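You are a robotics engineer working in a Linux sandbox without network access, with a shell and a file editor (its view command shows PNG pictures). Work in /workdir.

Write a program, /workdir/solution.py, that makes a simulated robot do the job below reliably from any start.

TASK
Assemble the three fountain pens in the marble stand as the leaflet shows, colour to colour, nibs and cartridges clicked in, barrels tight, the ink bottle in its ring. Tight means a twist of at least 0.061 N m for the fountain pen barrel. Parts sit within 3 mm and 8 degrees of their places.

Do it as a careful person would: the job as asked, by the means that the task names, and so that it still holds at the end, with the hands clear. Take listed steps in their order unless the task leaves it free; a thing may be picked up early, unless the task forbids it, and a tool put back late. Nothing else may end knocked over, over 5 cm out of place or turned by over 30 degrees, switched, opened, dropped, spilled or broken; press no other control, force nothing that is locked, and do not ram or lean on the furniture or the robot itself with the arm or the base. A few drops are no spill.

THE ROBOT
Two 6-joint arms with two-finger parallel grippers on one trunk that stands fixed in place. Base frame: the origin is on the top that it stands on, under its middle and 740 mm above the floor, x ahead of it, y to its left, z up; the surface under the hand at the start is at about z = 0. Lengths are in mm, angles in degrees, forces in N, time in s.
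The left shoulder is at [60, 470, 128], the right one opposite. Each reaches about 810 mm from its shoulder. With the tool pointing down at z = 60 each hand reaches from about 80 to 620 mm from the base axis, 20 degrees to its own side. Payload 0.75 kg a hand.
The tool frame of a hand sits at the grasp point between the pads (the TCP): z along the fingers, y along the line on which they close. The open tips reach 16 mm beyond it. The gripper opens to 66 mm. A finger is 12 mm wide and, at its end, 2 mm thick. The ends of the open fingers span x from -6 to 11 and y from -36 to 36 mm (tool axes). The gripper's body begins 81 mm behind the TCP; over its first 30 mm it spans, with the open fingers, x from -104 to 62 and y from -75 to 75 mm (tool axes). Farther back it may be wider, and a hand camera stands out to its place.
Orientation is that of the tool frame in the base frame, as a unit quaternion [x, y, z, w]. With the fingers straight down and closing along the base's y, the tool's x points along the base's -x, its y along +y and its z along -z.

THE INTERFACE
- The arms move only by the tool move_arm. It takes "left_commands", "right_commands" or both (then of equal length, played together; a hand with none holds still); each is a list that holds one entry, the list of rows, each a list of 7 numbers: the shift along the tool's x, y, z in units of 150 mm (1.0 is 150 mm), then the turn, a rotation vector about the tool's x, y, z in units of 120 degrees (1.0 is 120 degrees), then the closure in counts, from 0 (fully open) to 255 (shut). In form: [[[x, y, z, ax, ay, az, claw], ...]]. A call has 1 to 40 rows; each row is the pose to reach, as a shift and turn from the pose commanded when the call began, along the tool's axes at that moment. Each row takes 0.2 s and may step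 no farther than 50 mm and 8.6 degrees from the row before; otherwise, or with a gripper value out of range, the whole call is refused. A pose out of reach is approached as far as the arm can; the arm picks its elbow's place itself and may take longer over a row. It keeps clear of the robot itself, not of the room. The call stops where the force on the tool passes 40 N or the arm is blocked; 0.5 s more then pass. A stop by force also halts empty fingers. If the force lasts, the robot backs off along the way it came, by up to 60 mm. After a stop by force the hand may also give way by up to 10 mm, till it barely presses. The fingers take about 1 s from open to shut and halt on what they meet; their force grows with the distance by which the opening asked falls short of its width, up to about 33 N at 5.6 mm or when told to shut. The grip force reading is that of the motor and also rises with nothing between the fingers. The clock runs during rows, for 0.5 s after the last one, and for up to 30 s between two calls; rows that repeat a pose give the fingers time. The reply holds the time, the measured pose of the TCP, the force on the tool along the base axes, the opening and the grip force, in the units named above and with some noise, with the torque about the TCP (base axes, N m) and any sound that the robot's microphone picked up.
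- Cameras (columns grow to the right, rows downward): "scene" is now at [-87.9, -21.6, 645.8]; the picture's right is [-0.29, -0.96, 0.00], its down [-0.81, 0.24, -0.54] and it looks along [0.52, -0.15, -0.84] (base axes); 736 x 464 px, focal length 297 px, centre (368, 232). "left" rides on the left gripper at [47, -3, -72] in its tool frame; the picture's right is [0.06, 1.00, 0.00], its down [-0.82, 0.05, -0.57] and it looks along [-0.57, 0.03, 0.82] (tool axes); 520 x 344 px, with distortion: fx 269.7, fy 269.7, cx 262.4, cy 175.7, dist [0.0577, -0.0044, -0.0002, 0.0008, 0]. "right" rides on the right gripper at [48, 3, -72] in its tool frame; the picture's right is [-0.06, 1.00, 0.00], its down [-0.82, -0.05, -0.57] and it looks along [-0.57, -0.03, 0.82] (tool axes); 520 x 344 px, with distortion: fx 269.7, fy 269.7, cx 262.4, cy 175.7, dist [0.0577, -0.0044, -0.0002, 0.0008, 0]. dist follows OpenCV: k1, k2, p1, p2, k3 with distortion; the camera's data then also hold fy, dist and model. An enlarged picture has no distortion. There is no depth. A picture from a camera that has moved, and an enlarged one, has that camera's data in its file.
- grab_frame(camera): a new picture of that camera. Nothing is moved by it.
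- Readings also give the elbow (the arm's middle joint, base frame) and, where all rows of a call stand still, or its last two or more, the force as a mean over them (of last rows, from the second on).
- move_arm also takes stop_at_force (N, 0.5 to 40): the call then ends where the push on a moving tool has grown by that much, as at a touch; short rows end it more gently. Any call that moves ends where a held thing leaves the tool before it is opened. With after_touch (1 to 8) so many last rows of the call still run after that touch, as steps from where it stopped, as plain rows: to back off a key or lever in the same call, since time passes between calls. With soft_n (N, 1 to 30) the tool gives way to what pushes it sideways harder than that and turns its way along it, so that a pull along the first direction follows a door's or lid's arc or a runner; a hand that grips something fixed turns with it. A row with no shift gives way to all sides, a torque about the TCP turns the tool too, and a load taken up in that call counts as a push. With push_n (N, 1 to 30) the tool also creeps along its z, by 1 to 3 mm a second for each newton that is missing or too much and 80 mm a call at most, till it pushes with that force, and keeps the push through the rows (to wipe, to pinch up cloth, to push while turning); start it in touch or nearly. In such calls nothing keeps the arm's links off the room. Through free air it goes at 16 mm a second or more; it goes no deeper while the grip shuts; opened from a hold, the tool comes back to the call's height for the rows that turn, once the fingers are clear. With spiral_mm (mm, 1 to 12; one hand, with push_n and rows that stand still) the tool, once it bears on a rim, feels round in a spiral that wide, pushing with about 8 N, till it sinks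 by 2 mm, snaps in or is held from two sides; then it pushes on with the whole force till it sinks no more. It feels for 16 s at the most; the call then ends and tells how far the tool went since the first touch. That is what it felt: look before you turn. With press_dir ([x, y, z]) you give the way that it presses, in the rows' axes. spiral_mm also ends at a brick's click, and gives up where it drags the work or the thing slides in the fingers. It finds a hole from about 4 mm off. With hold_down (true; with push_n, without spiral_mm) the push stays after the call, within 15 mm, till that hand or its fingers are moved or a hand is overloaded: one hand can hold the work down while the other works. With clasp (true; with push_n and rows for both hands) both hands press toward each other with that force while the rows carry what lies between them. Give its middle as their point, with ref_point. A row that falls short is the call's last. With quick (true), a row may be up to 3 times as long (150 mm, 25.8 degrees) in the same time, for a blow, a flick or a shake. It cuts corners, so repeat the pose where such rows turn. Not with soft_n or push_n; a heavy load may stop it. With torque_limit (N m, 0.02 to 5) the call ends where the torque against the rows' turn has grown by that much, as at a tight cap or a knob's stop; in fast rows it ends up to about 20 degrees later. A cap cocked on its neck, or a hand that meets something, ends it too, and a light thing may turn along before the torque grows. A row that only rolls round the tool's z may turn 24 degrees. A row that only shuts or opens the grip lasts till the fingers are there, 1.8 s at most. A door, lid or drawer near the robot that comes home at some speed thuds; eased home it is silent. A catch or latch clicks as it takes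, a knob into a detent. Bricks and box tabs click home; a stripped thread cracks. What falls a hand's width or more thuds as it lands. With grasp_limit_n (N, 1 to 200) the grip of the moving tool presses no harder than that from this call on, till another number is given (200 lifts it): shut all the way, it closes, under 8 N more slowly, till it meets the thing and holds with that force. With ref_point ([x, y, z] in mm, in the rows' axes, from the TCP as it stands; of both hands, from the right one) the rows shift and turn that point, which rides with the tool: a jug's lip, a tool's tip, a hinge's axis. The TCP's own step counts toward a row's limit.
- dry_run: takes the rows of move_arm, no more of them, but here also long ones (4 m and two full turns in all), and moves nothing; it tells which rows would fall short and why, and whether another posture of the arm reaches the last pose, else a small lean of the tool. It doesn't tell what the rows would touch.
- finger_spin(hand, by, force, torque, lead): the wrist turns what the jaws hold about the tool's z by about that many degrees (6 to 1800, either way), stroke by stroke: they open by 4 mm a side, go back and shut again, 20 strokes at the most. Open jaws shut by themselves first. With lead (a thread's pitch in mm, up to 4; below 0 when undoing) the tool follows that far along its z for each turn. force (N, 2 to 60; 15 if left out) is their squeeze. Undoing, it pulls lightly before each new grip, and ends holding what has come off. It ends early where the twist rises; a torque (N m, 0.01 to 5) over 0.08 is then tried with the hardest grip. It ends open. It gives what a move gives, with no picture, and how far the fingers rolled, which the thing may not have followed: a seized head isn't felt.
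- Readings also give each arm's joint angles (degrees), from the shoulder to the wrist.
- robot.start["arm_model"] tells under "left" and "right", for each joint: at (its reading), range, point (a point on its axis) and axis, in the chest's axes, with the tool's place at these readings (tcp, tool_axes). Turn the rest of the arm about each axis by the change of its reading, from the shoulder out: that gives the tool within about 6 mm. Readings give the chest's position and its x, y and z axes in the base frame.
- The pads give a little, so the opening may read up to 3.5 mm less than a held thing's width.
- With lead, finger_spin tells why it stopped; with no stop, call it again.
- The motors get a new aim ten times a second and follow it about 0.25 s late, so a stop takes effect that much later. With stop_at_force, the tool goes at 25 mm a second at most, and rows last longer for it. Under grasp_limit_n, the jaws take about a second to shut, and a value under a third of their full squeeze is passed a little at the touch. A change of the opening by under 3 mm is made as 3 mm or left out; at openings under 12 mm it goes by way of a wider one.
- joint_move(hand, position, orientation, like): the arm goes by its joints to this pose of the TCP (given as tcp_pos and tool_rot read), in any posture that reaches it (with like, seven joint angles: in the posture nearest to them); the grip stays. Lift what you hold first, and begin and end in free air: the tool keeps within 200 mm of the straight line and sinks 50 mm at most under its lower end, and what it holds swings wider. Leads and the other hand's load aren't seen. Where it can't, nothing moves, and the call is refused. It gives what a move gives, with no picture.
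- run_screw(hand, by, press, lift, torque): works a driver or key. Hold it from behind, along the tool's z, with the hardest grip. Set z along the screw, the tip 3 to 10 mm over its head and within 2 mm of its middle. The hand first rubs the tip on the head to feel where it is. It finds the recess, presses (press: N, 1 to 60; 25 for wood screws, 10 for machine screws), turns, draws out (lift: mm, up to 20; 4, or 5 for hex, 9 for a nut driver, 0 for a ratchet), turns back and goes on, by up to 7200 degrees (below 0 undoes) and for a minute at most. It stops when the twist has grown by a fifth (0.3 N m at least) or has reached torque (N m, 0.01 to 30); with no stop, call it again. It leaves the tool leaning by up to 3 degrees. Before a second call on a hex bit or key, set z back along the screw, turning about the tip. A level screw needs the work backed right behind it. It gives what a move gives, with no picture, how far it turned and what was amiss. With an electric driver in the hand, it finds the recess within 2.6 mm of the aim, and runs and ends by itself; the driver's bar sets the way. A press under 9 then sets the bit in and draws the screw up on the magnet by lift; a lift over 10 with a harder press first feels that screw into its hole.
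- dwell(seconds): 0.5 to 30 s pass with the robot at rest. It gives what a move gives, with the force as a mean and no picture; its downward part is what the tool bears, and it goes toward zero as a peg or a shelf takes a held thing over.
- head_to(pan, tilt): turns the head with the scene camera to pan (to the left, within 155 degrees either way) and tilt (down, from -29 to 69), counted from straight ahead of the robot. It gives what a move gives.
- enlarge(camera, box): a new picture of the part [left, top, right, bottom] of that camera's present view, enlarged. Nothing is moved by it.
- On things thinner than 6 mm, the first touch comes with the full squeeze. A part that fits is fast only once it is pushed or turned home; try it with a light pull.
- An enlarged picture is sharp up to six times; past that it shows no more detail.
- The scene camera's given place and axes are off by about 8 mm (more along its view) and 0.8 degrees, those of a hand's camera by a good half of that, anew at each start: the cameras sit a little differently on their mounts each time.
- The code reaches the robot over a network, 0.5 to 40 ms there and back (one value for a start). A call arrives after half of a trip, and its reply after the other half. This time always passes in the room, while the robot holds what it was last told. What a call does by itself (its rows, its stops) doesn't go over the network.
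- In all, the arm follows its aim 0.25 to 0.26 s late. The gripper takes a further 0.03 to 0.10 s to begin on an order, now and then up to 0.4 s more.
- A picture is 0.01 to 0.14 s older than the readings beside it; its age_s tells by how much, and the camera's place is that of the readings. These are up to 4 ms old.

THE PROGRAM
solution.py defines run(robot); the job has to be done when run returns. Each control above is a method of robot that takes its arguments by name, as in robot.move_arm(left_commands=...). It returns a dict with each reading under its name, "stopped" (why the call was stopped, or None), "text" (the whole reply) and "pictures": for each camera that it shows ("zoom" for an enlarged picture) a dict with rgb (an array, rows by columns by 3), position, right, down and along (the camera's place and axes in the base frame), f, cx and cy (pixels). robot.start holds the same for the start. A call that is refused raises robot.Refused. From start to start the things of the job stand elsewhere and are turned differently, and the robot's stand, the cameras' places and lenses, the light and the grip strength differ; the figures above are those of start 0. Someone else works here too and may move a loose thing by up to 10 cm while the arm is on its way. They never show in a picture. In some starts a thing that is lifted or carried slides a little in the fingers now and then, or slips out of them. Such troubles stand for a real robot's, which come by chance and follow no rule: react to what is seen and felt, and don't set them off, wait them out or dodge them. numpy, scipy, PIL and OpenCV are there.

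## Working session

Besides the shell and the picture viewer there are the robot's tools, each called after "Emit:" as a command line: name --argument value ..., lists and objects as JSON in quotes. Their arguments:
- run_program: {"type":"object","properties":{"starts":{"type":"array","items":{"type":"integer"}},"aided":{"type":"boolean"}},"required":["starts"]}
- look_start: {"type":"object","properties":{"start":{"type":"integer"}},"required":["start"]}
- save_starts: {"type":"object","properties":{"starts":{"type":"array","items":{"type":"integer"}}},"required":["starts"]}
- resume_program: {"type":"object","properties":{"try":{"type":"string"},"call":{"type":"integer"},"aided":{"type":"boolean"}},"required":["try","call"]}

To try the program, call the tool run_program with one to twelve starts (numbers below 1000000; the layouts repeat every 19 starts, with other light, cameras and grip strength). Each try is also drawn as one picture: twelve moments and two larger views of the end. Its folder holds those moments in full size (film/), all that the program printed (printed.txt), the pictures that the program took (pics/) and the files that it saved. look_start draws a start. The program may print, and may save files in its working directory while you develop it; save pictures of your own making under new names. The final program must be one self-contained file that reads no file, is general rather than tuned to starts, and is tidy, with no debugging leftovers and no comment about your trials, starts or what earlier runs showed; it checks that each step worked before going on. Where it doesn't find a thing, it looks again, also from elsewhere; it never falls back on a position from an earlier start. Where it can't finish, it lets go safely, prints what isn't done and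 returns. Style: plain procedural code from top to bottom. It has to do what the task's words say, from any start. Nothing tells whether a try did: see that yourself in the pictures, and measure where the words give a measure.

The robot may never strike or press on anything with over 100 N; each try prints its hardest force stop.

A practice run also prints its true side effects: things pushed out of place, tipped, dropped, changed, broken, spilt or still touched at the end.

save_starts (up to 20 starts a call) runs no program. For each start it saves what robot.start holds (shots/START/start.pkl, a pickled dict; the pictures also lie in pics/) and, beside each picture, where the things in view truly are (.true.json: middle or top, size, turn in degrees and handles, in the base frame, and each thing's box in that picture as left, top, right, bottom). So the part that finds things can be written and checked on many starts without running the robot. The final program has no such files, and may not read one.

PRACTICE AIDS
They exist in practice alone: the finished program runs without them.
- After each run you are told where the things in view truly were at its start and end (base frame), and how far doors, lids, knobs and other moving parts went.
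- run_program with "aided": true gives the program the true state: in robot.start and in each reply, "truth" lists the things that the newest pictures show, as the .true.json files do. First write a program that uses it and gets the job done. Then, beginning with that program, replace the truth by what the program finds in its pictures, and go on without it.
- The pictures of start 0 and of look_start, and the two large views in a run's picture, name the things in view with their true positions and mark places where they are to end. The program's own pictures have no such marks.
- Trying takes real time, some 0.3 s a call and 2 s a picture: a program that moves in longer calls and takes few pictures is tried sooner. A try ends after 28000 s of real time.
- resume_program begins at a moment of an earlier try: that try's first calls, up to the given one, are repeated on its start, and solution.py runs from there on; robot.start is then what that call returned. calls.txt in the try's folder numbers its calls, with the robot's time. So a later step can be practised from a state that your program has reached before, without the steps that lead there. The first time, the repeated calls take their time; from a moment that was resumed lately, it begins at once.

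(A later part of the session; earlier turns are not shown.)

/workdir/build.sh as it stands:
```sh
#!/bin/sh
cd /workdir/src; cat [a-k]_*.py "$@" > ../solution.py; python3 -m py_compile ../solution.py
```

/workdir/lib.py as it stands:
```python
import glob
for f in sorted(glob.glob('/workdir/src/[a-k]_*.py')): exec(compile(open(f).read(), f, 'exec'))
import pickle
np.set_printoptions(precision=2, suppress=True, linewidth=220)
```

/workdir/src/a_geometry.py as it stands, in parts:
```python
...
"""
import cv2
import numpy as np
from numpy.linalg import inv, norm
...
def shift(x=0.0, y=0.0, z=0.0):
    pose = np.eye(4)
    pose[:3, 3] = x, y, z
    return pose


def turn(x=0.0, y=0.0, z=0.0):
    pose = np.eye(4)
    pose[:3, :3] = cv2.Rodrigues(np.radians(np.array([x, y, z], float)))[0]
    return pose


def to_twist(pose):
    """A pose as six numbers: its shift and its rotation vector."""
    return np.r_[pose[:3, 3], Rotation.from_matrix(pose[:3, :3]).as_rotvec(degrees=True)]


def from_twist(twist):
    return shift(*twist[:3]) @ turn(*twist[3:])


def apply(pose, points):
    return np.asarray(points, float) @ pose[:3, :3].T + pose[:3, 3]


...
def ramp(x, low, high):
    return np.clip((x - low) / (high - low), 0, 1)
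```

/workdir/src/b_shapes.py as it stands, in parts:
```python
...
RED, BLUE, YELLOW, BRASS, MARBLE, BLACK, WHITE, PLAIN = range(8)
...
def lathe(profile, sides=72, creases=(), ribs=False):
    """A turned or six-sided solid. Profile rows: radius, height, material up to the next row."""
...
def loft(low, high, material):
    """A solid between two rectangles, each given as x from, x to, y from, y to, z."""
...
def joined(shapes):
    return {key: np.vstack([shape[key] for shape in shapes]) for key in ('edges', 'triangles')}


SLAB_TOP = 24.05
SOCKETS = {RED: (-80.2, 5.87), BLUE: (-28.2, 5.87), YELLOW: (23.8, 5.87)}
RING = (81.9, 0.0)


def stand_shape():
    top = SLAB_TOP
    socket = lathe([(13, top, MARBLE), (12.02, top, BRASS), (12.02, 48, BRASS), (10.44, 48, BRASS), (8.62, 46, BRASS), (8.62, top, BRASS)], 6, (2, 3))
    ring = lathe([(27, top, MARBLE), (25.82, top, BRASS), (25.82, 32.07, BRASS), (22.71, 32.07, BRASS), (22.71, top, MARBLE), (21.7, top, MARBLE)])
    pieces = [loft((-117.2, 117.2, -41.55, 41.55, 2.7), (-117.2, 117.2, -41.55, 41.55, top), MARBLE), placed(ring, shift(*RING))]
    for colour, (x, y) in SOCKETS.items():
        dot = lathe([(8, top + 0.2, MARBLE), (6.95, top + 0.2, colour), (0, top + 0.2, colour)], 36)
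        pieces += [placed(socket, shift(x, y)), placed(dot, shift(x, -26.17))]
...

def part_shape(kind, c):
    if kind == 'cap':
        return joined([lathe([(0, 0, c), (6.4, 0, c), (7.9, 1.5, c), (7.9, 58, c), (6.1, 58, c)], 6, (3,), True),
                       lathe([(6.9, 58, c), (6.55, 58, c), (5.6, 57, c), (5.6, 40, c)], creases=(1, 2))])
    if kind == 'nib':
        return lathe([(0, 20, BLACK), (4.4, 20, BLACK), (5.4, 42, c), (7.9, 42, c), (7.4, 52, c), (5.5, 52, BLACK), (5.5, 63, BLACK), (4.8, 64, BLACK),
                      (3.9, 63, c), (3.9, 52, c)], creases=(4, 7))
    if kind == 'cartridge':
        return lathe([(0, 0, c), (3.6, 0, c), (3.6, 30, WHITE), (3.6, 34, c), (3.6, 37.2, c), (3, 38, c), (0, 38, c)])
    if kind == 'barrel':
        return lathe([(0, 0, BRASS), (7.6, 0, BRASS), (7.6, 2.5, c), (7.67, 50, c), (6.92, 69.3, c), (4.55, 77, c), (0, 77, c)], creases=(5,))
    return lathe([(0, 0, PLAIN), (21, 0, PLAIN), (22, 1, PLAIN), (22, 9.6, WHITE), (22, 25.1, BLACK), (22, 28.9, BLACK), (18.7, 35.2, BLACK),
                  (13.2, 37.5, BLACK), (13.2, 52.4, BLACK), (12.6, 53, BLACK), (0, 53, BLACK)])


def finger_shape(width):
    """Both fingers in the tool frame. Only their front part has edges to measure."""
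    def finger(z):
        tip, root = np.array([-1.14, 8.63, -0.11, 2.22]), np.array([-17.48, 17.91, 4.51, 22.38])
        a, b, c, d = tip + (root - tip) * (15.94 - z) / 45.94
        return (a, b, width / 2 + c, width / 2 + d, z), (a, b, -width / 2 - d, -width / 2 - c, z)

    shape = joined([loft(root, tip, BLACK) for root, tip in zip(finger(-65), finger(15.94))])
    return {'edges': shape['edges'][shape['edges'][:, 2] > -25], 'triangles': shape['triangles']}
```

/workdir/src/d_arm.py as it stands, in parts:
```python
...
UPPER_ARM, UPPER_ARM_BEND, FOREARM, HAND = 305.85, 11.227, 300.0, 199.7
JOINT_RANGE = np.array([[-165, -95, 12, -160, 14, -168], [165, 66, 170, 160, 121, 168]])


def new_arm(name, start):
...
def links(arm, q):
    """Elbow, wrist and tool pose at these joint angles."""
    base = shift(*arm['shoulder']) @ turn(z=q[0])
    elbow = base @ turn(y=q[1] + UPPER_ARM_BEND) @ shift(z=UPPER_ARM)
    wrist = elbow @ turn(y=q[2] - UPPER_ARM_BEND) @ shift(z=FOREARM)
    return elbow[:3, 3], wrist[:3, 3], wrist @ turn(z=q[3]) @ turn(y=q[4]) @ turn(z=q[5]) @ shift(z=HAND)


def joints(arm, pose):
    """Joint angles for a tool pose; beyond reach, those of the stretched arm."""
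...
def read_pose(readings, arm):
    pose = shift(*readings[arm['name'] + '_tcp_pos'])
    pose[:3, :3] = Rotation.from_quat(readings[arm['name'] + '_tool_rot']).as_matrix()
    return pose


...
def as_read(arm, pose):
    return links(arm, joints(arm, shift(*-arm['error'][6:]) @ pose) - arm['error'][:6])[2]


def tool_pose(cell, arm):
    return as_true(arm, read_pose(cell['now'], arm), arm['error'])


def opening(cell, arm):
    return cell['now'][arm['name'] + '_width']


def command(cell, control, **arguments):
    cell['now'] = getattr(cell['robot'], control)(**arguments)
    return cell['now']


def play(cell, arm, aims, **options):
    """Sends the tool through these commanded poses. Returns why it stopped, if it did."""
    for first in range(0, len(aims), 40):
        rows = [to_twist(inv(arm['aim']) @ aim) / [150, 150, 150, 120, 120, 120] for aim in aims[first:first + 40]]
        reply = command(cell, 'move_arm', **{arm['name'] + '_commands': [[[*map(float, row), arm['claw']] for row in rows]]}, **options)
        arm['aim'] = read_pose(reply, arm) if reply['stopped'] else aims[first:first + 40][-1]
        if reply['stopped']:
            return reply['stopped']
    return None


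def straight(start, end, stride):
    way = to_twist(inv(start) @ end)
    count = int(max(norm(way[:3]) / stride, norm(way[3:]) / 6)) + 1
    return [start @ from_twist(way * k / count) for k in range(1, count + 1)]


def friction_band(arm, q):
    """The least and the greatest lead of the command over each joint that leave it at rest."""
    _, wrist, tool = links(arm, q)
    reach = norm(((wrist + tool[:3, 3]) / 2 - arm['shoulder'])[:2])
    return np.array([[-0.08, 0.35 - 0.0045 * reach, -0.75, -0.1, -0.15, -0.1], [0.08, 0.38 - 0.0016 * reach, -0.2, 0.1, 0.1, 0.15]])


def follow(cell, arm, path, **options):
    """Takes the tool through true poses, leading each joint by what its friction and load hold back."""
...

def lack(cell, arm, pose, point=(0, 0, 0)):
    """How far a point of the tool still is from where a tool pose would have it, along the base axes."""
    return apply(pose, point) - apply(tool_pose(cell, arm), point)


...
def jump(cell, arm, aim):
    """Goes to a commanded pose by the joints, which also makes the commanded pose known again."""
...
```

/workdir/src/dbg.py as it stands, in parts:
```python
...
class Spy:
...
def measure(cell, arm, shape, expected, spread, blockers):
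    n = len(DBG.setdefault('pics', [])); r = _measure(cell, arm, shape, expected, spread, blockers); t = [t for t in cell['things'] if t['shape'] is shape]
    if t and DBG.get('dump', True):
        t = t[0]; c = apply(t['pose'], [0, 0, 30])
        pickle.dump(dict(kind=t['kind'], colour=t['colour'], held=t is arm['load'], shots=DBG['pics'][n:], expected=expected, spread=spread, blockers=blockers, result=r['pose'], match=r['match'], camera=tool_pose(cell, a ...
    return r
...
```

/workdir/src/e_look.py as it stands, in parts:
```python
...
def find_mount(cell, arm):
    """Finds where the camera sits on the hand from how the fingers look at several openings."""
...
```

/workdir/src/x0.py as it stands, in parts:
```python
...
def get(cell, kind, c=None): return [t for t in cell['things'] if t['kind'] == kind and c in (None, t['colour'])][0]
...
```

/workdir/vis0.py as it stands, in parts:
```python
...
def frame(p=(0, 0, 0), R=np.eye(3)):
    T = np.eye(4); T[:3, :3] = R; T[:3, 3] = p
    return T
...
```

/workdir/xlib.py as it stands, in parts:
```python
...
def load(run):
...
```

```bash
cd /workdir; ls runs/*/log.pkl; python3 - <<'E'
from lib import *
import glob
def jac(arm,q):
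    T=links(arm,q)[2]; J=np.zeros((6,6))
    for i in range(6):
        d=np.zeros(6); d[i]=1e-3; U=links(arm,q+d)[2]
        J[:3,i]=(U[:3,3]-T[:3,3])/1e-3; J[3:,i]=Rotation.from_matrix(U[:3,:3]@T[:3,:3].T).as_rotvec()/1e-3
    return J/np.radians(1)
st=pickle.load(open('shots/14/start.pkl','rb'))
for f in sorted(glob.glob('runs/01[0-4]*/log.pkl')):
    L=pickle.load(open(f,'rb')); arms={n:new_arm(n,st) for n in('left','right')}; known={'left':False,'right':False}
    import os
    prev=sorted(glob.glob('runs/0*/cell_*.pkl'))
    X={n:[] for n in arms}
    for e in L:
        if e['name']=='move_arm':
            for n in arms:
                c=e['args'].get(n+'_commands')
                if c:
                    a=arms[n]
                    if not known[n]:
                        a['aim']=None
                    r=e['r']; q=joints(a,read_pose(r,a)); J=jac(a,q); tau=J[:3].T@np.array(r[n+'_force'])/1000+J[3:].T@np.array(r[n+'_torque'])
                    X[n].append((np.array(c[0][-1][:6])*[150,150,150,120,120,120],q,tau,bool(r['stopped'])))
    for n in X:
        if len(X[n])<20: continue
        a=arms[n]; 
        # unknown first aim: solve by assuming first lead ~ band mean
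        aim=links(a,X[n][0][1]+friction_band(a,X[n][0][1]).mean(0))[2]; D=[];T=[]
        for tw,q,tau,s in X[n][1:]:
            aim=aim@from_twist(tw); D.append(joints(a,aim)-q); T.append(tau)
            if s: break
        D=np.diff(D,axis=0);T=np.diff(T,axis=0)
        print(f,n,len(D),'K Nm/deg',-(D*T).sum(0)/(D*D).sum(0),'corr',np.array([np.corrcoef(D[:,i],T[:,i])[0,1] for i in range(6)]))
E
```

```text
runs/003_start0/log.pkl
runs/004_start0/log.pkl
runs/005_start0/log.pkl
runs/006_start1/log.pkl
runs/006_start9/log.pkl
runs/007_start1/log.pkl
runs/008_start14/log.pkl
runs/009_start14/log.pkl
runs/010_start14/log.pkl
runs/013_start14/log.pkl
runs/014_start14/log.pkl
runs/016_start14/log.pkl
runs/010_start14/log.pkl left 155 K Nm/deg [ 0.93  1.29  0.38  0.    0.32 -0.02] corr [-0.38 -0.35 -0.12 -0.   -0.11  0.15]
runs/013_start14/log.pkl right 27 K Nm/deg [ 0.36  1.05  2.42 -0.26  0.54  0.04] corr [-0.13 -0.37 -0.41  0.26 -0.11 -0.24]
runs/014_start14/log.pkl right 44 K Nm/deg [ 1.16  0.13  3.26 -0.11 -2.05 -0.06] corr [-0.22 -0.07 -0.58  0.14  0.33  0.26]
```

```bash
cd /workdir; cp -r src src_ctx2
python3 - <<'E'
import re
p='/workdir/src/b_shapes.py'; s=open(p).read()
a=s.index("def part_shape(kind, c):"); b=s.index("def finger_shape")
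s=s[:a]+'''def part_shape(kind, c):
    if kind == 'cap':
        return joined([lathe([(0, 0, c), (6.45, 0, c), (8.02, 1.4, c), (8.02, 58, c), (6.1, 58, c)], 6, (3,), True),
                       lathe([(6.9, 58, c), (6.6, 58, c), (5.75, 57.3, c), (5.75, 40, c)], creases=(1, 2))])
    if kind == 'nib':
        return lathe([(0, 19.6, BLACK), (4.32, 19.6, BLACK), (5.41, 41.9, c), (7.76, 41.9, c), (7.35, 51.9, c), (5.55, 51.9, BLACK),
                      (5.55, 62.6, BLACK), (4.83, 64, BLACK), (4, 63.2, c), (4, 52, c)], creases=(4, 7))
    if kind == 'cartridge':
        return lathe([(0, 0, c), (2.3, 0, c), (3.62, 3.2, c), (3.62, 31, WHITE), (3.62, 35, c), (3.62, 36, c), (2.95, 38, c), (0, 38, c)], creases=(6,))
    if kind == 'barrel':
        return lathe([(5.8, 0, c), (7.7, 0, BRASS), (7.7, 2.7, c), (7.66, 49.5, c), (6.62, 73, c), (4.85, 77, c), (0, 77, c)], creases=(5,))
    return lathe([(0, 0, PLAIN), (21, 0, PLAIN), (22, 1, PLAIN), (22, 9.6, WHITE), (22, 25.1, BLACK), (22, 28.9, BLACK), (18.7, 35.2, BLACK),
                  (13.2, 37.5, BLACK), (13.2, 52.4, BLACK), (12.6, 53, BLACK), (0, 53, BLACK)])


'''+s[b:]
s=s.replace("RING = (81.9, 0.0)\n",'''RING = (81.9, 0.0)

# hold: where the fingers take a part, and width: how thick it is there. home and seat: the height of its lower end at
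# first and at last, and how deep it then sits in something. entry: how far above its seat it meets what takes it.
PARTS = {'cap': {'length': 58, 'radius': 9, 'hold': 43, 'width': 16, 'home': (0, 0), 'seat': (24, 24), 'entry': 24},
         'nib': {'length': 64, 'radius': 7.7, 'hold': 51, 'width': 15, 'home': (12, 42), 'seat': (40, 42), 'entry': 42},
         'cartridge': {'length': 38, 'radius': 3.6, 'hold': 31, 'width': 7.2, 'home': (18, 14), 'seat': (92, 12), 'entry': 12},
         'barrel': {'length': 77, 'radius': 7.7, 'hold': 54, 'width': 15.3, 'home': (18, 14), 'seat': (92, 0), 'entry': 38},
         'bottle': {'length': 53, 'radius': 22, 'hold': 46, 'width': 26.4, 'home': (0, 0), 'seat': (24, 8), 'entry': 8}}
''')
open(p,'w').write(s)

p='/workdir/src/d_arm.py'; s=open(p).read()
a=s.index("def play("); b=s.index("def straight(")
s=s[:a]+'''def play(cell, arm, aims, **options):
    """Sends the tool through these commanded poses. Returns why it stopped, if it did."""
    while aims:
        rows = [to_twist(inv(arm['aim']) @ aim) / [150, 150, 150, 120, 120, 120] for aim in aims[:40]]
        count = next((k for k, row in enumerate(rows) if norm(row[3:]) > 1.4), len(rows))
        reply = command(cell, 'move_arm', **{arm['name'] + '_commands': [[[*map(float, row), arm['claw']] for row in rows[:count]]]}, **options)
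        if reply['stopped']:
            arm['aim'] = read_pose(reply, arm)
            return reply['stopped']
        arm['aim'], aims = aims[count - 1], aims[count:]
    return None


'''+s[b:]
s=s.replace("JOINT_RANGE = np.array([[-165, -95, 12, -160, 14, -168], [165, 66, 170, 160, 121, 168]])\n","JOINT_RANGE = np.array([[-165, -95, 12, -160, 14, -168], [165, 66, 170, 160, 121, 168]])\nSTIFFNESS = np.array([43, 265, 227, 10, 37, 10.4])  # N m per radian\n")
s=s.replace('''def lack(cell''','''def press(cell, arm, pose, point, force):
    """Holds the tool at a true pose while one of its points pushes with a force, given in N along the base axes."""
    q = joints(arm, as_read(arm, pose))
    levers = np.array([apply(links(arm, q + e)[2], point) - apply(links(arm, q - e)[2], point) for e in np.eye(6)]) / np.radians(2000)
    give = np.degrees(levers @ force / STIFFNESS)
    low, high = friction_band(arm, q)
    lead = give + low + (high - low) * ramp(give, -0.1, 0.1)
    return play(cell, arm, straight(arm['aim'], links(arm, q + lead)[2], 3))


def lack(cell''')
open(p,'w').write(s)
E
cat > src/f_plan.py <<'E'
# ---------------------------------------------------------------- room to move
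# A solid is a box or a rod: the inverse of its middle's pose, its half sizes, and whether it is round.

def box(pose, low, high):
    low, high = np.array(low, float), np.array(high, float)
    return inv(pose @ shift(*(low + high) / 2)), (high - low) / 2, False


def rod(pose, radius, low, high):
    return inv(pose @ shift(z=(low + high) / 2)), np.array([radius, (high - low) / 2]), True


FURNITURE = [box(np.eye(4), (-900, -1500, -100), (1500, 1500, 0)), rod(np.eye(4), 50, 0, 30), rod(turn(y=-19), 36, 0, 650),
             rod(shift(60, 470), 120, 0, 25), rod(shift(60, -470), 120, 0, 25), rod(shift(60, 470), 85, 0, 150), rod(shift(60, -470), 85, 0, 150)]


def solids_of(thing):
    pose, kind = thing['pose'], thing['kind']
    if kind == 'stand':
        return [box(pose, (-118, -42, 0), (118, 42, SLAB_TOP)), rod(pose @ shift(*RING), 26, 0, 32)] + \
               [rod(pose @ shift(*place), 13.5, 0, 48) for place in SOCKETS.values()]
    return [rod(pose, PARTS[kind]['radius'], 0, PARTS[kind]['length'])]


def obstacles(cell, *but):
    things = [thing for thing in cell['things'] if thing['grip'] is None and not any(thing is other for other in but)]
    return FURNITURE + [solid for group in cell['fixtures'].values() for solid in group] + [solid for thing in things for solid in solids_of(thing)]


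def gaps(points, solids):
    """Each point's distance from the nearest solid."""
    least = np.full(points.shape[:-1], np.inf)
    for to_local, half, is_round in solids:
        local = np.abs(apply(to_local, points))
        beyond = (np.stack([np.hypot(local[..., 0], local[..., 1]), local[..., 2]], -1) if is_round else local) - half
        least = np.minimum(least, norm(np.maximum(beyond, 0), axis=-1) + np.minimum(beyond.max(-1), 0))
    return least


def hand_balls(width, load=None):
    """Balls (x, y, z, radius) that cover the hand and its load. The fingertips may come closer to things than the rest."""
    balls = [(x, y, z, 6) for x in np.linspace(-104, 62, 13) for y in np.linspace(-75, 75, 12) for z in (-81, -111)
             if z == -81 or x in (-104, 62) or abs(y) == 75]
    balls += [(47, 0, -76, 22), (0, 0, -140, 60), (0, 0, -200, 50)]
    for z in (16, 10, 3, -5, -14, -24, -36, -50, -65):
        a, b, c, d = finger_section(z)
        balls += [(x, side * (width / 2 + y), z, -0.3 * max(z, 0)) for x in (a, (a + b) / 2, b) for y in (c, d) for side in (-1, 1)]
    if load:
        size = PARTS[load['kind']]
        balls += [(*apply(load['grip'], (0, 0, z)), size['radius']) for z in np.linspace(size['radius'], size['length'] - size['radius'], 6)]
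    return np.array(balls)


def clearance(arm, poses, balls, solids):
    """The least gap that the hand and the forearm leave at each pose."""
    points = []
    for pose in poses:
        elbow, wrist, _ = links(arm, joints(arm, pose))
        points.append(np.vstack([apply(pose, balls[:, :3]), np.linspace(wrist, elbow, 7)[1:5]]))
    return (gaps(np.array(points), solids) - np.r_[balls[:, 3], [45] * 4]).min(1)


def joint_path(arm, corners):
    path = []
    for a, b in zip(corners, corners[1:]):
        count = int((np.abs(b - a) / [3.5, 3, 3.5, 5, 5, 5.5]).max()) + 1
        path += [links(arm, a + (b - a) * k / count)[2] for k in range(1, count + 1)]
    return path


def travel(cell, arm, goal):
    """Takes the tool to a pose by its joints, raising the arm on the way as far as it takes to keep clear."""
    start = tool_pose(cell, arm)
    first, last = joints(arm, start), joints(arm, goal)
    balls, solids = hand_balls(opening(cell, arm), arm['load']), obstacles(cell)
    ends = clearance(arm, [start, goal], balls, solids)
    best = None
    for raises in sorted(product((0, 6, 14, 26), repeat=2), key=sum):
        path = joint_path(arm, [first, first - [0, raises[0], 0, 0, 0, 0], last - [0, raises[1], 0, 0, 0, 0], last])
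        places = np.array(path)[:, :3, 3]
        wanted = np.min([end + 0.25 * norm(places - pose[:3, 3], axis=1) for end, pose in zip(ends, (start, goal))], axis=0)
        high = places[:, 2] - np.min([pose[2, 3] + 0.3 * norm((places - pose[:3, 3])[:, :2], axis=1) for pose in (start, goal)], axis=0).clip(0, 170)
        spare = min((clearance(arm, path, balls, solids) - np.minimum(wanted, 35)).min() + 4, 0.2 * high.min() + 3)
        if best is None or spare > best[0] + 1:
            best = spare, path
        if spare > 0:
            break
    return follow(cell, arm, best[1])


def pointing_down(place, yaw, tilt=0):
    return shift(*place) @ turn(z=yaw) @ turn(y=180 + tilt)


def park(cell, arm):
    """Takes the hand up and back to beside its own base."""
    home = pointing_down((230, 470 * arm['side'], 330), 0)
    if norm(tool_pose(cell, arm)[:3, 3] - home[:3, 3]) > 50:
        travel(cell, arm, home)
        jump(cell, arm, home)


E
python3 - <<'E'
p='/workdir/src/b_shapes.py'; s=open(p).read()
a=s.index("def finger_shape")
s=s[:a]+'''def finger_section(z):
    """A finger's cut at a tool z: x from, x to, and from how far to how far behind its pad."""
    tip, root = np.array([-1.14, 8.63, -0.11, 2.22]), np.array([-17.48, 17.91, 4.51, 22.38])
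    return tip + (root - tip) * (15.94 - z) / 45.94


def finger_shape(width):
    """Both fingers in the tool frame. Only their front part has edges to measure."""
    def finger(z):
        a, b, c, d = finger_section(z)
        return (a, b, width / 2 + c, width / 2 + d, z), (a, b, -width / 2 - d, -width / 2 - c, z)

    shape = joined([loft(root, tip, BLACK) for root, tip in zip(finger(-65), finger(15.94))])
    return {'edges': shape['edges'][shape['edges'][:, 2] > -25], 'triangles': shape['triangles']}


'''
open(p,'w').write(s)
p='/workdir/src/a_geometry.py'; s=open(p).read()
s=s.replace("import cv2\n","from itertools import product\n\nimport cv2\n")
open(p,'w').write(s)
E
cat > src/g_find.py <<'E'
# ---------------------------------------------------------------- finding things with the head camera

def table_picture(cell, pan=0, tilt=66):
    """One sharp picture of the work area, put together from four enlarged ones."""
    for arm in cell['arms']:
        park(cell, arm)
    command(cell, 'head_to', pan=pan, tilt=tilt)
    whole = cell['robot'].start['pictures']['scene']
    size, centre = np.array(whole['rgb'].shape[1::-1]), np.array([whole['cx'], whole['cy']])
    part = size * min(whole['f'] / 1000, 0.49)
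    rows = []
    for top in (centre[1] - part[1], centre[1]):
        shots = [cell['robot'].enlarge(camera='scene', box=[float(v) for v in (left, top, left + part[0], top + part[1])])['pictures']['zoom']
                 for left in (centre[0] - part[0], centre[0])]
        rows.append(shots)
    return rows


E
cat > src/x1.py <<'E'
def run(robot):
    robot = Spy(robot); cell = {'robot': robot, 'now': robot.start, 'things': [], 'fixtures': {'far': [box(np.eye(4), (430, -900, 0), (900, 900, 270))], 'all': [box(np.eye(4), (0, -900, 0), (900, 900, 100))]}}
    cell['arms'] = [new_arm(n, robot.start) for n in ('left', 'right')]
    rows = table_picture(cell)
    pickle.dump(rows, open('tiles.pkl', 'wb'))
    print([[(s['rgb'].shape, round(s['f'], 1), round(s['cx'], 1), round(s['cy'], 1)) for s in r] for r in rows][0][0])
    for arm in cell['arms']:
        r = find_mount(cell, arm); print('%.2f' % r['match'], to_twist(inv(arm['stated_mount']) @ arm['mount']))
E
./build.sh dbg.py x1.py
```

```text
(no output)
```

Emit:
run_program --starts '[0,1,2,3,4,5,6,7,8,9]'

```text
start 0: the program ran to its end; ended at 17 s after 27 calls; force stops 0; side effects: none; picture: runs/018_start0/film.png
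truly, at the start (base frame, mm): marble pen stand middle [226.0, -106.0, 24.0], turned 169.0 degrees; fountain pen cap middle [418.0, 46.0, 29.0], turned -61.0 degrees; fountain pen cap middle [136.0, 99.0, 29.0], turned -67.0 degrees; fountain pen cap middle [102.0, 194.0, 29.0], turned -6.0 degrees; ink bottle middle [392.0, -366.0, 27.0], turned -49.0 degrees; nib section middle [404.0, 181.0, 44.0], turned 109.0 degrees; ink cartridge middle [119.0, -323.0, 37.0], turned 105.0 degrees; fountain pen barrel middle [163.0, -265.0, 57.0], turned 105.0 degrees; nib section middle [374.0, 266.0, 44.0], turned 109.0 degrees; ink cartridge middle [107.0, -279.0, 37.0], turned 105.0 degrees; fountain pen barrel middle [174.0, -308.0, 57.0], turned 105.0 degrees; nib section middle [389.0, 224.0, 44.0], turned 109.0 degrees; ink cartridge middle [96.0, -236.0, 37.0], turned 105.0 degrees; fountain pen barrel middle [151.0, -221.0, 57.0], turned 105.0 degrees; letter block middle [313.0, 515.0, 21.0], turned -90.0 degrees; thumb nut middle [405.0, 540.0, 7.0], turned 90.0 degrees
truly, at the end (base frame, mm): marble pen stand middle [226.0, -106.0, 24.0], turned 169.0 degrees; fountain pen cap middle [418.0, 46.0, 29.0], turned -61.0 degrees; fountain pen cap middle [136.0, 99.0, 29.0], turned -67.0 degrees; fountain pen cap middle [102.0, 194.0, 29.0], turned -6.0 degrees; ink bottle middle [392.0, -366.0, 27.0], turned -49.0 degrees; nib section middle [404.0, 181.0, 44.0], turned 109.0 degrees; ink cartridge middle [119.0, -323.0, 37.0], turned 105.0 degrees; fountain pen barrel middle [163.0, -265.0, 57.0], turned 105.0 degrees; nib section middle [374.0, 266.0, 44.0], turned 109.0 degrees; ink cartridge middle [107.0, -279.0, 37.0], turned 105.0 degrees; fountain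 pen barrel middle [174.0, -308.0, 57.0], turned 105.0 degrees; nib section middle [389.0, 224.0, 44.0], turned 109.0 degrees; ink cartridge middle [96.0, -236.0, 37.0], turned 105.0 degrees; fountain pen barrel middle [151.0, -221.0, 57.0], turned 105.0 degrees; letter block middle [247.0, 465.0, 21.0], turned -90.0 degrees; letter block middle [247.0, 515.0, 21.0], turned -90.0 degrees
((464, 736, 3), 999.8, 735.9, 464.0)
0.99 [-3.33  3.17 -1.08 -0.45  0.39  0.33]
0.99 [-1.72 -0.79  6.27  0.1  -0.32  0.23]

start 1: the program ran to its end; ended at 15 s after 27 calls; force stops 0; side effects: none; picture: runs/018_start1/film.png
truly, at the start (base frame, mm): marble pen stand middle [294.0, -30.0, 24.0], turned -89.0 degrees; fountain pen cap middle [152.0, 173.0, 29.0], turned -117.0 degrees; fountain pen cap middle [168.0, -119.0, 29.0], turned -53.0 degrees; fountain pen cap middle [83.0, 0.0, 29.0], turned 92.0 degrees; ink bottle middle [430.0, -2.0, 27.0], turned -28.0 degrees; nib section middle [323.0, 185.0, 44.0], turned 80.0 degrees; ink cartridge middle [86.0, -274.0, 37.0], turned 85.0 degrees; fountain pen barrel middle [147.0, -235.0, 57.0], turned 85.0 degrees; nib section middle [339.0, 274.0, 44.0], turned 80.0 degrees; ink cartridge middle [90.0, -229.0, 37.0], turned 85.0 degrees; fountain pen barrel middle [143.0, -280.0, 57.0], turned 85.0 degrees; nib section middle [331.0, 229.0, 44.0], turned 80.0 degrees; fountain pen barrel middle [151.0, -190.0, 57.0], turned 85.0 degrees; letter block middle [313.0, 515.0, 21.0], turned -90.0 degrees; thumb nut middle [405.0, 540.0, 7.0], turned 90.0 degrees; blue type tray middle [280.0, 490.0, 6.0], turned -90.0 degrees
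truly, at the end (base frame, mm): marble pen stand middle [294.0, -30.0, 24.0], turned -89.0 degrees; fountain pen cap middle [152.0, 173.0, 29.0], turned -117.0 degrees; fountain pen cap middle [168.0, -119.0, 29.0], turned -53.0 degrees; fountain pen cap middle [83.0, 0.0, 29.0], turned 92.0 degrees; ink bottle middle [430.0, -2.0, 27.0], turned -28.0 degrees; nib section middle [323.0, 185.0, 44.0], turned 80.0 degrees; ink cartridge middle [86.0, -274.0, 37.0], turned 85.0 degrees; fountain pen barrel middle [147.0, -235.0, 57.0], turned 85.0 degrees; nib section middle [339.0, 274.0, 44.0], turned 80.0 degrees; ink cartridge middle [90.0, -229.0, 37.0], turned 85.0 degrees; fountain pen barrel middle [143.0, -280.0, 57.0], turned 85.0 degrees; nib section middle [331.0, 229.0, 44.0], turned 80.0 degrees; ink cartridge middle [94.0, -185.0, 37.0], turned 85.0 degrees; fountain pen barrel middle [151.0, -190.0, 57.0], turned 85.0 degrees; letter block middle [247.0, 465.0, 21.0], turned -90.0 degrees; letter block middle [247.0, 515.0, 21.0], turned -90.0 degrees
((464, 736, 3), 1000.0, 736.0, 464.0)
0.95 [ 1.01 -1.89  9.59  0.54  0.36  0.34]
0.99 [-0.4  -0.75 -0.72 -0.03 -0.19  0.54]

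start 2: the program ran to its end; ended at 15 s after 27 calls; force stops 0; side effects: none; picture: runs/018_start2/film.png
truly, at the start (base frame, mm): marble pen stand middle [157.0, -54.0, 24.0], turned -90.0 degrees; fountain pen cap middle [306.0, 256.0, 29.0], turned 126.0 degrees; fountain pen cap middle [262.0, 6.0, 29.0], turned 84.0 degrees; fountain pen cap middle [305.0, -33.0, 29.0], turned -174.0 degrees; ink bottle middle [342.0, -94.0, 27.0], turned -5.0 degrees; nib section middle [298.0, 91.0, 44.0], turned 84.0 degrees; ink cartridge middle [173.0, -345.0, 37.0], turned 113.0 degrees; fountain pen barrel middle [208.0, -282.0, 57.0], turned 113.0 degrees; nib section middle [308.0, 181.0, 44.0], turned 84.0 degrees; ink cartridge middle [155.0, -304.0, 37.0], turned 113.0 degrees; fountain pen barrel middle [225.0, -323.0, 57.0], turned 113.0 degrees; nib section middle [303.0, 136.0, 44.0], turned 84.0 degrees; ink cartridge middle [138.0, -262.0, 37.0], turned 113.0 degrees; fountain pen barrel middle [191.0, -240.0, 57.0], turned 113.0 degrees; letter block middle [313.0, 515.0, 21.0], turned -90.0 degrees; thumb nut middle [405.0, 540.0, 7.0], turned 90.0 degrees
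truly, at the end (base frame, mm): marble pen stand middle [157.0, -54.0, 24.0], turned -90.0 degrees; fountain pen cap middle [306.0, 256.0, 29.0], turned 126.0 degrees; fountain pen cap middle [262.0, 6.0, 29.0], turned 84.0 degrees; fountain pen cap middle [305.0, -33.0, 29.0], turned -174.0 degrees; ink bottle middle [342.0, -94.0, 27.0], turned -5.0 degrees; nib section middle [298.0, 91.0, 44.0], turned 84.0 degrees; ink cartridge middle [173.0, -345.0, 37.0], turned 113.0 degrees; fountain pen barrel middle [208.0, -282.0, 57.0], turned 113.0 degrees; nib section middle [308.0, 181.0, 44.0], turned 84.0 degrees; ink cartridge middle [155.0, -304.0, 37.0], turned 113.0 degrees; fountain pen barrel middle [225.0, -323.0, 57.0], turned 113.0 degrees; nib section middle [303.0, 136.0, 44.0], turned 84.0 degrees; ink cartridge middle [138.0, -262.0, 37.0], turned 113.0 degrees; fountain pen barrel middle [191.0, -240.0, 57.0], turned 113.0 degrees; letter block middle [247.0, 465.0, 21.0], turned -90.0 degrees; letter block middle [247.0, 515.0, 21.0], turned -90.0 degrees
((464, 736, 3), 999.7, 735.9, 464.0)
0.96 [0.06 4.73 7.92 0.01 0.18 0.43]
0.99 [ 0.44 -3.17 -1.8  -0.16  0.01 -0.16]

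start 3: the program ran to its end; ended at 16 s after 27 calls; force stops 0; side effects: none; picture: runs/018_start3/film.png
truly, at the start (base frame, mm): marble pen stand middle [317.0, -51.0, 24.0], turned 116.0 degrees; fountain pen cap middle [126.0, -17.0, 29.0], turned 93.0 degrees; fountain pen cap middle [107.0, -77.0, 29.0], turned -153.0 degrees; fountain pen cap middle [197.0, 18.0, 29.0], turned -129.0 degrees; ink bottle middle [363.0, -310.0, 27.0], turned 50.0 degrees; nib section middle [183.0, 155.0, 44.0], turned 96.0 degrees; ink cartridge middle [225.0, -310.0, 37.0], turned 90.0 degrees; fountain pen barrel middle [282.0, -265.0, 57.0], turned 90.0 degrees; nib section middle [174.0, 245.0, 44.0], turned 96.0 degrees; ink cartridge middle [225.0, -265.0, 37.0], turned 90.0 degrees; fountain pen barrel middle [282.0, -310.0, 57.0], turned 90.0 degrees; nib section middle [179.0, 200.0, 44.0], turned 96.0 degrees; ink cartridge middle [225.0, -220.0, 37.0], turned 90.0 degrees; fountain pen barrel middle [282.0, -220.0, 57.0], turned 90.0 degrees; letter block middle [313.0, 515.0, 21.0], turned -90.0 degrees; thumb nut middle [405.0, 540.0, 7.0], turned 90.0 degrees
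truly, at the end (base frame, mm): marble pen stand middle [317.0, -51.0, 24.0], turned 116.0 degrees; fountain pen cap middle [126.0, -17.0, 29.0], turned 93.0 degrees; fountain pen cap middle [107.0, -77.0, 29.0], turned -153.0 degrees; fountain pen cap middle [197.0, 18.0, 29.0], turned -129.0 degrees; ink bottle middle [363.0, -310.0, 27.0], turned 50.0 degrees; nib section middle [183.0, 155.0, 44.0], turned 96.0 degrees; ink cartridge middle [225.0, -310.0, 37.0], turned 90.0 degrees; fountain pen barrel middle [282.0, -265.0, 57.0], turned 90.0 degrees; nib section middle [174.0, 245.0, 44.0], turned 96.0 degrees; ink cartridge middle [225.0, -265.0, 37.0], turned 90.0 degrees; fountain pen barrel middle [282.0, -310.0, 57.0], turned 90.0 degrees; nib section middle [179.0, 200.0, 44.0], turned 96.0 degrees; ink cartridge middle [225.0, -220.0, 37.0], turned 90.0 degrees; fountain pen barrel middle [282.0, -220.0, 57.0], turned 90.0 degrees; letter block middle [247.0, 465.0, 21.0], turned -90.0 degrees; letter block middle [247.0, 515.0, 21.0], turned -90.0 degrees
((464, 736, 3), 1000.0, 736.0, 464.0)
0.96 [ 0.4  -4.43  2.37  0.16  0.15 -0.4 ]
0.98 [-1.63 -0.46 -5.71 -0.32 -0.19  0.38]

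start 4: the program ran to its end; ended at 20 s after 27 calls; force stops 0; side effects: none; picture: runs/018_start4/film.png
truly, at the start (base frame, mm): marble pen stand middle [249.0, -50.0, 24.0], turned -76.0 degrees; fountain pen cap middle [420.0, 187.0, 29.0], turned 98.0 degrees; fountain pen cap middle [374.0, -113.0, 29.0], turned 140.0 degrees; fountain pen cap middle [327.0, 163.0, 29.0], turned -118.0 degrees; ink bottle middle [82.0, -39.0, 27.0], turned -5.0 degrees; nib section middle [184.0, 138.0, 44.0], turned 85.0 degrees; ink cartridge middle [266.0, -309.0, 37.0], turned 74.0 degrees; fountain pen barrel middle [333.0, -281.0, 57.0], turned 74.0 degrees; nib section middle [193.0, 228.0, 44.0], turned 85.0 degrees; ink cartridge middle [278.0, -265.0, 37.0], turned 74.0 degrees; fountain pen barrel middle [321.0, -324.0, 57.0], turned 74.0 degrees; nib section middle [188.0, 183.0, 44.0], turned 85.0 degrees; ink cartridge middle [290.0, -222.0, 37.0], turned 74.0 degrees; fountain pen barrel middle [345.0, -238.0, 57.0], turned 74.0 degrees; cartridge holder middle [307.0, -273.0, 16.0], turned -106.0 degrees; nib holder middle [159.0, 186.0, 27.0], turned -95.0 degrees
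truly, at the end (base frame, mm): marble pen stand middle [249.0, -50.0, 24.0], turned -76.0 degrees; fountain pen cap middle [420.0, 187.0, 29.0], turned 98.0 degrees; fountain pen cap middle [374.0, -113.0, 29.0], turned 140.0 degrees; fountain pen cap middle [327.0, 163.0, 29.0], turned -118.0 degrees; ink bottle middle [82.0, -39.0, 27.0], turned -5.0 degrees; nib section middle [184.0, 138.0, 44.0], turned 85.0 degrees; ink cartridge middle [266.0, -309.0, 37.0], turned 74.0 degrees; fountain pen barrel middle [333.0, -281.0, 57.0], turned 74.0 degrees; nib section middle [193.0, 228.0, 44.0], turned 85.0 degrees; ink cartridge middle [278.0, -265.0, 37.0], turned 74.0 degrees; fountain pen barrel middle [321.0, -324.0, 57.0], turned 74.0 degrees; nib section middle [188.0, 183.0, 44.0], turned 85.0 degrees; ink cartridge middle [290.0, -222.0, 37.0], turned 74.0 degrees; fountain pen barrel middle [345.0, -238.0, 57.0], turned 74.0 degrees; letter block middle [247.0, 465.0, 21.0], turned -90.0 degrees; letter block middle [247.0, 515.0, 21.0], turned -90.0 degrees
((464, 736, 3), 999.6, 735.9, 464.0)
0.97 [-2.68  1.01 -0.31 -0.18  0.36  0.16]
0.99 [ 1.3   3.91  0.94 -0.16 -0.64  0.17]

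start 5: the program ran to its end; ended at 15 s after 27 calls; force stops 0; side effects: none; picture: runs/018_start5/film.png
truly, at the start (base frame, mm): marble pen stand middle [302.0, -43.0, 24.0], turned 148.0 degrees; fountain pen cap middle [107.0, -26.0, 29.0], turned -50.0 degrees; fountain pen cap middle [131.0, 69.0, 29.0], turned 30.0 degrees; fountain pen cap middle [388.0, 142.0, 29.0], turned -58.0 degrees; ink bottle middle [318.0, -198.0, 27.0], turned 5.0 degrees; nib section middle [283.0, 126.0, 44.0], turned 96.0 degrees; ink cartridge middle [141.0, -322.0, 37.0], turned 98.0 degrees; fountain pen barrel middle [191.0, -269.0, 57.0], turned 98.0 degrees; nib section middle [273.0, 216.0, 44.0], turned 96.0 degrees; ink cartridge middle [135.0, -278.0, 37.0], turned 98.0 degrees; fountain pen barrel middle [197.0, -314.0, 57.0], turned 98.0 degrees; nib section middle [278.0, 171.0, 44.0], turned 96.0 degrees; ink cartridge middle [128.0, -233.0, 37.0], turned 98.0 degrees; fountain pen barrel middle [184.0, -225.0, 57.0], turned 98.0 degrees; letter block middle [313.0, 515.0, 21.0], turned -90.0 degrees; thumb nut middle [405.0, 540.0, 7.0], turned 90.0 degrees
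truly, at the end (base frame, mm): marble pen stand middle [302.0, -43.0, 24.0], turned 148.0 degrees; fountain pen cap middle [107.0, -26.0, 29.0], turned -50.0 degrees; fountain pen cap middle [131.0, 69.0, 29.0], turned 30.0 degrees; fountain pen cap middle [388.0, 142.0, 29.0], turned -58.0 degrees; ink bottle middle [318.0, -198.0, 27.0], turned 5.0 degrees; nib section middle [283.0, 126.0, 44.0], turned 96.0 degrees; ink cartridge middle [141.0, -322.0, 37.0], turned 98.0 degrees; fountain pen barrel middle [191.0, -269.0, 57.0], turned 98.0 degrees; nib section middle [273.0, 216.0, 44.0], turned 96.0 degrees; ink cartridge middle [135.0, -278.0, 37.0], turned 98.0 degrees; fountain pen barrel middle [197.0, -314.0, 57.0], turned 98.0 degrees; nib section middle [278.0, 171.0, 44.0], turned 96.0 degrees; ink cartridge middle [128.0, -233.0, 37.0], turned 98.0 degrees; fountain pen barrel middle [184.0, -225.0, 57.0], turned 98.0 degrees; letter block middle [247.0, 465.0, 21.0], turned -90.0 degrees; letter block middle [247.0, 515.0, 21.0], turned -90.0 degrees
((464, 736, 3), 1000.3, 736.0, 464.0)
0.97 [-1.36  0.05  4.92 -0.52  0.29 -0.32]
0.99 [ 2.57  0.27  6.48 -0.05 -0.13 -0.15]

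start 6: the program ran to its end; ended at 16 s after 27 calls; force stops 0; side effects: none; picture: runs/018_start6/film.png
truly, at the start (base frame, mm): marble pen stand middle [320.0, -11.0, 24.0], turned 26.0 degrees; fountain pen cap middle [93.0, -14.0, 29.0], turned 170.0 degrees; fountain pen cap middle [167.0, 142.0, 29.0], turned 51.0 degrees; fountain pen cap middle [104.0, 174.0, 29.0], turned 157.0 degrees; ink bottle middle [216.0, -159.0, 27.0], turned -53.0 degrees; nib section middle [363.0, 172.0, 44.0], turned 70.0 degrees; ink cartridge middle [224.0, -359.0, 37.0], turned 100.0 degrees; fountain pen barrel middle [272.0, -305.0, 57.0], turned 100.0 degrees; nib section middle [393.0, 257.0, 44.0], turned 70.0 degrees; ink cartridge middle [216.0, -315.0, 37.0], turned 100.0 degrees; fountain pen barrel middle [280.0, -349.0, 57.0], turned 100.0 degrees; nib section middle [378.0, 214.0, 44.0], turned 70.0 degrees; ink cartridge middle [209.0, -270.0, 37.0], turned 100.0 degrees; fountain pen barrel middle [265.0, -261.0, 57.0], turned 100.0 degrees; letter block middle [313.0, 515.0, 21.0], turned -90.0 degrees; thumb nut middle [405.0, 540.0, 7.0], turned 90.0 degrees
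truly, at the end (base frame, mm): marble pen stand middle [320.0, -11.0, 24.0], turned 26.0 degrees; fountain pen cap middle [93.0, -14.0, 29.0], turned 170.0 degrees; fountain pen cap middle [167.0, 142.0, 29.0], turned 51.0 degrees; fountain pen cap middle [104.0, 174.0, 29.0], turned 157.0 degrees; ink bottle middle [216.0, -159.0, 27.0], turned -53.0 degrees; nib section middle [363.0, 172.0, 44.0], turned 70.0 degrees; ink cartridge middle [224.0, -359.0, 37.0], turned 100.0 degrees; fountain pen barrel middle [272.0, -305.0, 57.0], turned 100.0 degrees; nib section middle [393.0, 257.0, 44.0], turned 70.0 degrees; ink cartridge middle [216.0, -315.0, 37.0], turned 100.0 degrees; fountain pen barrel middle [280.0, -349.0, 57.0], turned 100.0 degrees; nib section middle [378.0, 214.0, 44.0], turned 70.0 degrees; ink cartridge middle [209.0, -270.0, 37.0], turned 100.0 degrees; fountain pen barrel middle [265.0, -261.0, 57.0], turned 100.0 degrees; letter block middle [247.0, 465.0, 21.0], turned -90.0 degrees; letter block middle [247.0, 515.0, 21.0], turned -90.0 degrees
((464, 736, 3), 999.7, 736.0, 463.9)
0.97 [-2.61 -2.07  5.99 -0.01  0.52 -0.55]
0.99 [-4.62 -0.65  1.3  -0.53 -0.68 -0.1 ]

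start 7: the program ran to its end; ended at 19 s after 27 calls; force stops 0; side effects: none; picture: runs/018_start7/film.png
truly, at the start (base frame, mm): marble pen stand middle [250.0, 0.0, 24.0], turned -100.0 degrees; fountain pen cap middle [361.0, 302.0, 29.0], turned -108.0 degrees; fountain pen cap middle [338.0, 5.0, 29.0], turned -27.0 degrees; fountain pen cap middle [349.0, 174.0, 29.0], turned -178.0 degrees; ink bottle middle [364.0, -107.0, 27.0], turned -169.0 degrees; nib section middle [254.0, 198.0, 44.0], turned 74.0 degrees; ink cartridge middle [241.0, -276.0, 37.0], turned 84.0 degrees; fountain pen barrel middle [302.0, -238.0, 57.0], turned 84.0 degrees; nib section middle [278.0, 284.0, 44.0], turned 74.0 degrees; ink cartridge middle [245.0, -231.0, 37.0], turned 84.0 degrees; fountain pen barrel middle [297.0, -282.0, 57.0], turned 84.0 degrees; nib section middle [266.0, 241.0, 44.0], turned 74.0 degrees; fountain pen barrel middle [307.0, -193.0, 57.0], turned 84.0 degrees; fountain pen leaflet middle [586.0, 26.0, 133.0], turned -89.0 degrees; cartridge holder middle [275.0, -235.0, 16.0], turned -96.0 degrees; nib holder middle [237.0, 249.0, 27.0], turned -106.0 degrees
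truly, at the end (base frame, mm): marble pen stand middle [250.0, 0.0, 24.0], turned -100.0 degrees; fountain pen cap middle [361.0, 302.0, 29.0], turned -108.0 degrees; fountain pen cap middle [338.0, 5.0, 29.0], turned -27.0 degrees; fountain pen cap middle [349.0, 174.0, 29.0], turned -178.0 degrees; ink bottle middle [364.0, -107.0, 27.0], turned -169.0 degrees; nib section middle [254.0, 198.0, 44.0], turned 74.0 degrees; ink cartridge middle [241.0, -276.0, 37.0], turned 84.0 degrees; fountain pen barrel middle [302.0, -238.0, 57.0], turned 84.0 degrees; nib section middle [278.0, 284.0, 44.0], turned 74.0 degrees; ink cartridge middle [245.0, -231.0, 37.0], turned 84.0 degrees; fountain pen barrel middle [297.0, -282.0, 57.0], turned 84.0 degrees; nib section middle [266.0, 241.0, 44.0], turned 74.0 degrees; ink cartridge middle [250.0, -187.0, 37.0], turned 84.0 degrees; fountain pen barrel middle [307.0, -193.0, 57.0], turned 84.0 degrees; letter block middle [247.0, 515.0, 21.0], turned -90.0 degrees; letter block middle [247.0, 565.0, 21.0], turned -90.0 degrees
((464, 736, 3), 999.7, 736.0, 464.0)
0.98 [-1.73 -1.91  7.48 -0.31  0.42 -0.12]
0.98 [ 3.4  -3.55  5.45 -0.49 -0.36 -0.21]

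start 8: the program ran to its end; ended at 16 s after 27 calls; force stops 0; side effects: none; picture: runs/018_start8/film.png
truly, at the start (base frame, mm): marble pen stand middle [200.0, 41.0, 24.0], turned -175.0 degrees; fountain pen cap middle [156.0, -115.0, 29.0], turned 96.0 degrees; fountain pen cap middle [330.0, 142.0, 29.0], turned 47.0 degrees; fountain pen cap middle [254.0, -96.0, 29.0], turned 135.0 degrees; ink bottle middle [384.0, -103.0, 27.0], turned 16.0 degrees; nib section middle [257.0, 152.0, 44.0], turned 99.0 degrees; ink cartridge middle [328.0, -289.0, 37.0], turned 125.0 degrees; fountain pen barrel middle [348.0, -220.0, 57.0], turned 125.0 degrees; nib section middle [243.0, 241.0, 44.0], turned 99.0 degrees; ink cartridge middle [302.0, -252.0, 37.0], turned 125.0 degrees; fountain pen barrel middle [374.0, -256.0, 57.0], turned 125.0 degrees; nib section middle [250.0, 196.0, 44.0], turned 99.0 degrees; ink cartridge middle [276.0, -216.0, 37.0], turned 125.0 degrees; fountain pen barrel middle [322.0, -183.0, 57.0], turned 125.0 degrees; letter block middle [313.0, 515.0, 21.0], turned -90.0 degrees; thumb nut middle [405.0, 540.0, 7.0], turned 90.0 degrees
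truly, at the end (base frame, mm): marble pen stand middle [200.0, 41.0, 24.0], turned -175.0 degrees; fountain pen cap middle [156.0, -115.0, 29.0], turned 96.0 degrees; fountain pen cap middle [330.0, 142.0, 29.0], turned 47.0 degrees; fountain pen cap middle [254.0, -96.0, 29.0], turned 135.0 degrees; ink bottle middle [384.0, -103.0, 27.0], turned 16.0 degrees; nib section middle [257.0, 152.0, 44.0], turned 99.0 degrees; ink cartridge middle [328.0, -289.0, 37.0], turned 125.0 degrees; fountain pen barrel middle [348.0, -220.0, 57.0], turned 125.0 degrees; nib section middle [243.0, 241.0, 44.0], turned 99.0 degrees; ink cartridge middle [302.0, -252.0, 37.0], turned 125.0 degrees; fountain pen barrel middle [374.0, -256.0, 57.0], turned 125.0 degrees; nib section middle [250.0, 196.0, 44.0], turned 99.0 degrees; ink cartridge middle [276.0, -216.0, 37.0], turned 125.0 degrees; fountain pen barrel middle [322.0, -183.0, 57.0], turned 125.0 degrees; letter block middle [247.0, 465.0, 21.0], turned -90.0 degrees; letter block middle [247.0, 515.0, 21.0], turned -90.0 degrees
((464, 736, 3), 1000.3, 736.0, 464.0)
0.97 [-0.92 -2.02 -2.31 -0.05 -0.03 -0.29]
0.99 [-0.99  4.1   4.4  -0.03 -0.14 -0.3 ]

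start 9: the program ran to its end; ended at 19 s after 27 calls; force stops 0; side effects: none; picture: runs/018_start9/film.png
truly, at the start (base frame, mm): marble pen stand middle [308.0, -1.0, 24.0], turned -179.0 degrees; fountain pen cap middle [416.0, 278.0, 29.0], turned 144.0 degrees; fountain pen cap middle [394.0, -100.0, 29.0], turned -80.0 degrees; fountain pen cap middle [366.0, 73.0, 29.0], turned -4.0 degrees; ink bottle middle [129.0, -71.0, 27.0], turned 171.0 degrees; nib section middle [189.0, 159.0, 44.0], turned 110.0 degrees; ink cartridge middle [282.0, -235.0, 37.0], turned 106.0 degrees; fountain pen barrel middle [324.0, -177.0, 57.0], turned 106.0 degrees; nib section middle [159.0, 243.0, 44.0], turned 110.0 degrees; ink cartridge middle [269.0, -192.0, 37.0], turned 106.0 degrees; fountain pen barrel middle [336.0, -220.0, 57.0], turned 106.0 degrees; nib section middle [174.0, 201.0, 44.0], turned 110.0 degrees; ink cartridge middle [257.0, -149.0, 37.0], turned 106.0 degrees; fountain pen barrel middle [312.0, -133.0, 57.0], turned 106.0 degrees; cartridge holder middle [298.0, -184.0, 16.0], turned -74.0 degrees; nib holder middle [146.0, 191.0, 27.0], turned -70.0 degrees
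truly, at the end (base frame, mm): marble pen stand middle [308.0, -1.0, 24.0], turned -179.0 degrees; fountain pen cap middle [416.0, 278.0, 29.0], turned 144.0 degrees; fountain pen cap middle [394.0, -100.0, 29.0], turned -80.0 degrees; fountain pen cap middle [366.0, 73.0, 29.0], turned -4.0 degrees; ink bottle middle [129.0, -71.0, 27.0], turned 171.0 degrees; nib section middle [189.0, 159.0, 44.0], turned 110.0 degrees; ink cartridge middle [282.0, -235.0, 37.0], turned 106.0 degrees; fountain pen barrel middle [324.0, -177.0, 57.0], turned 106.0 degrees; nib section middle [159.0, 243.0, 44.0], turned 110.0 degrees; ink cartridge middle [269.0, -192.0, 37.0], turned 106.0 degrees; fountain pen barrel middle [336.0, -220.0, 57.0], turned 106.0 degrees; nib section middle [174.0, 201.0, 44.0], turned 110.0 degrees; ink cartridge middle [257.0, -149.0, 37.0], turned 106.0 degrees; fountain pen barrel middle [312.0, -133.0, 57.0], turned 106.0 degrees; letter block middle [247.0, 465.0, 21.0], turned -90.0 degrees; letter block middle [247.0, 515.0, 21.0], turned -90.0 degrees
((464, 736, 3), 999.9, 736.0, 463.9)
0.98 [ 0.21  3.94 -2.54 -0.53  0.5   0.19]
0.98 [ 0.44 -3.6   8.82 -0.09  0.07 -0.15]
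```

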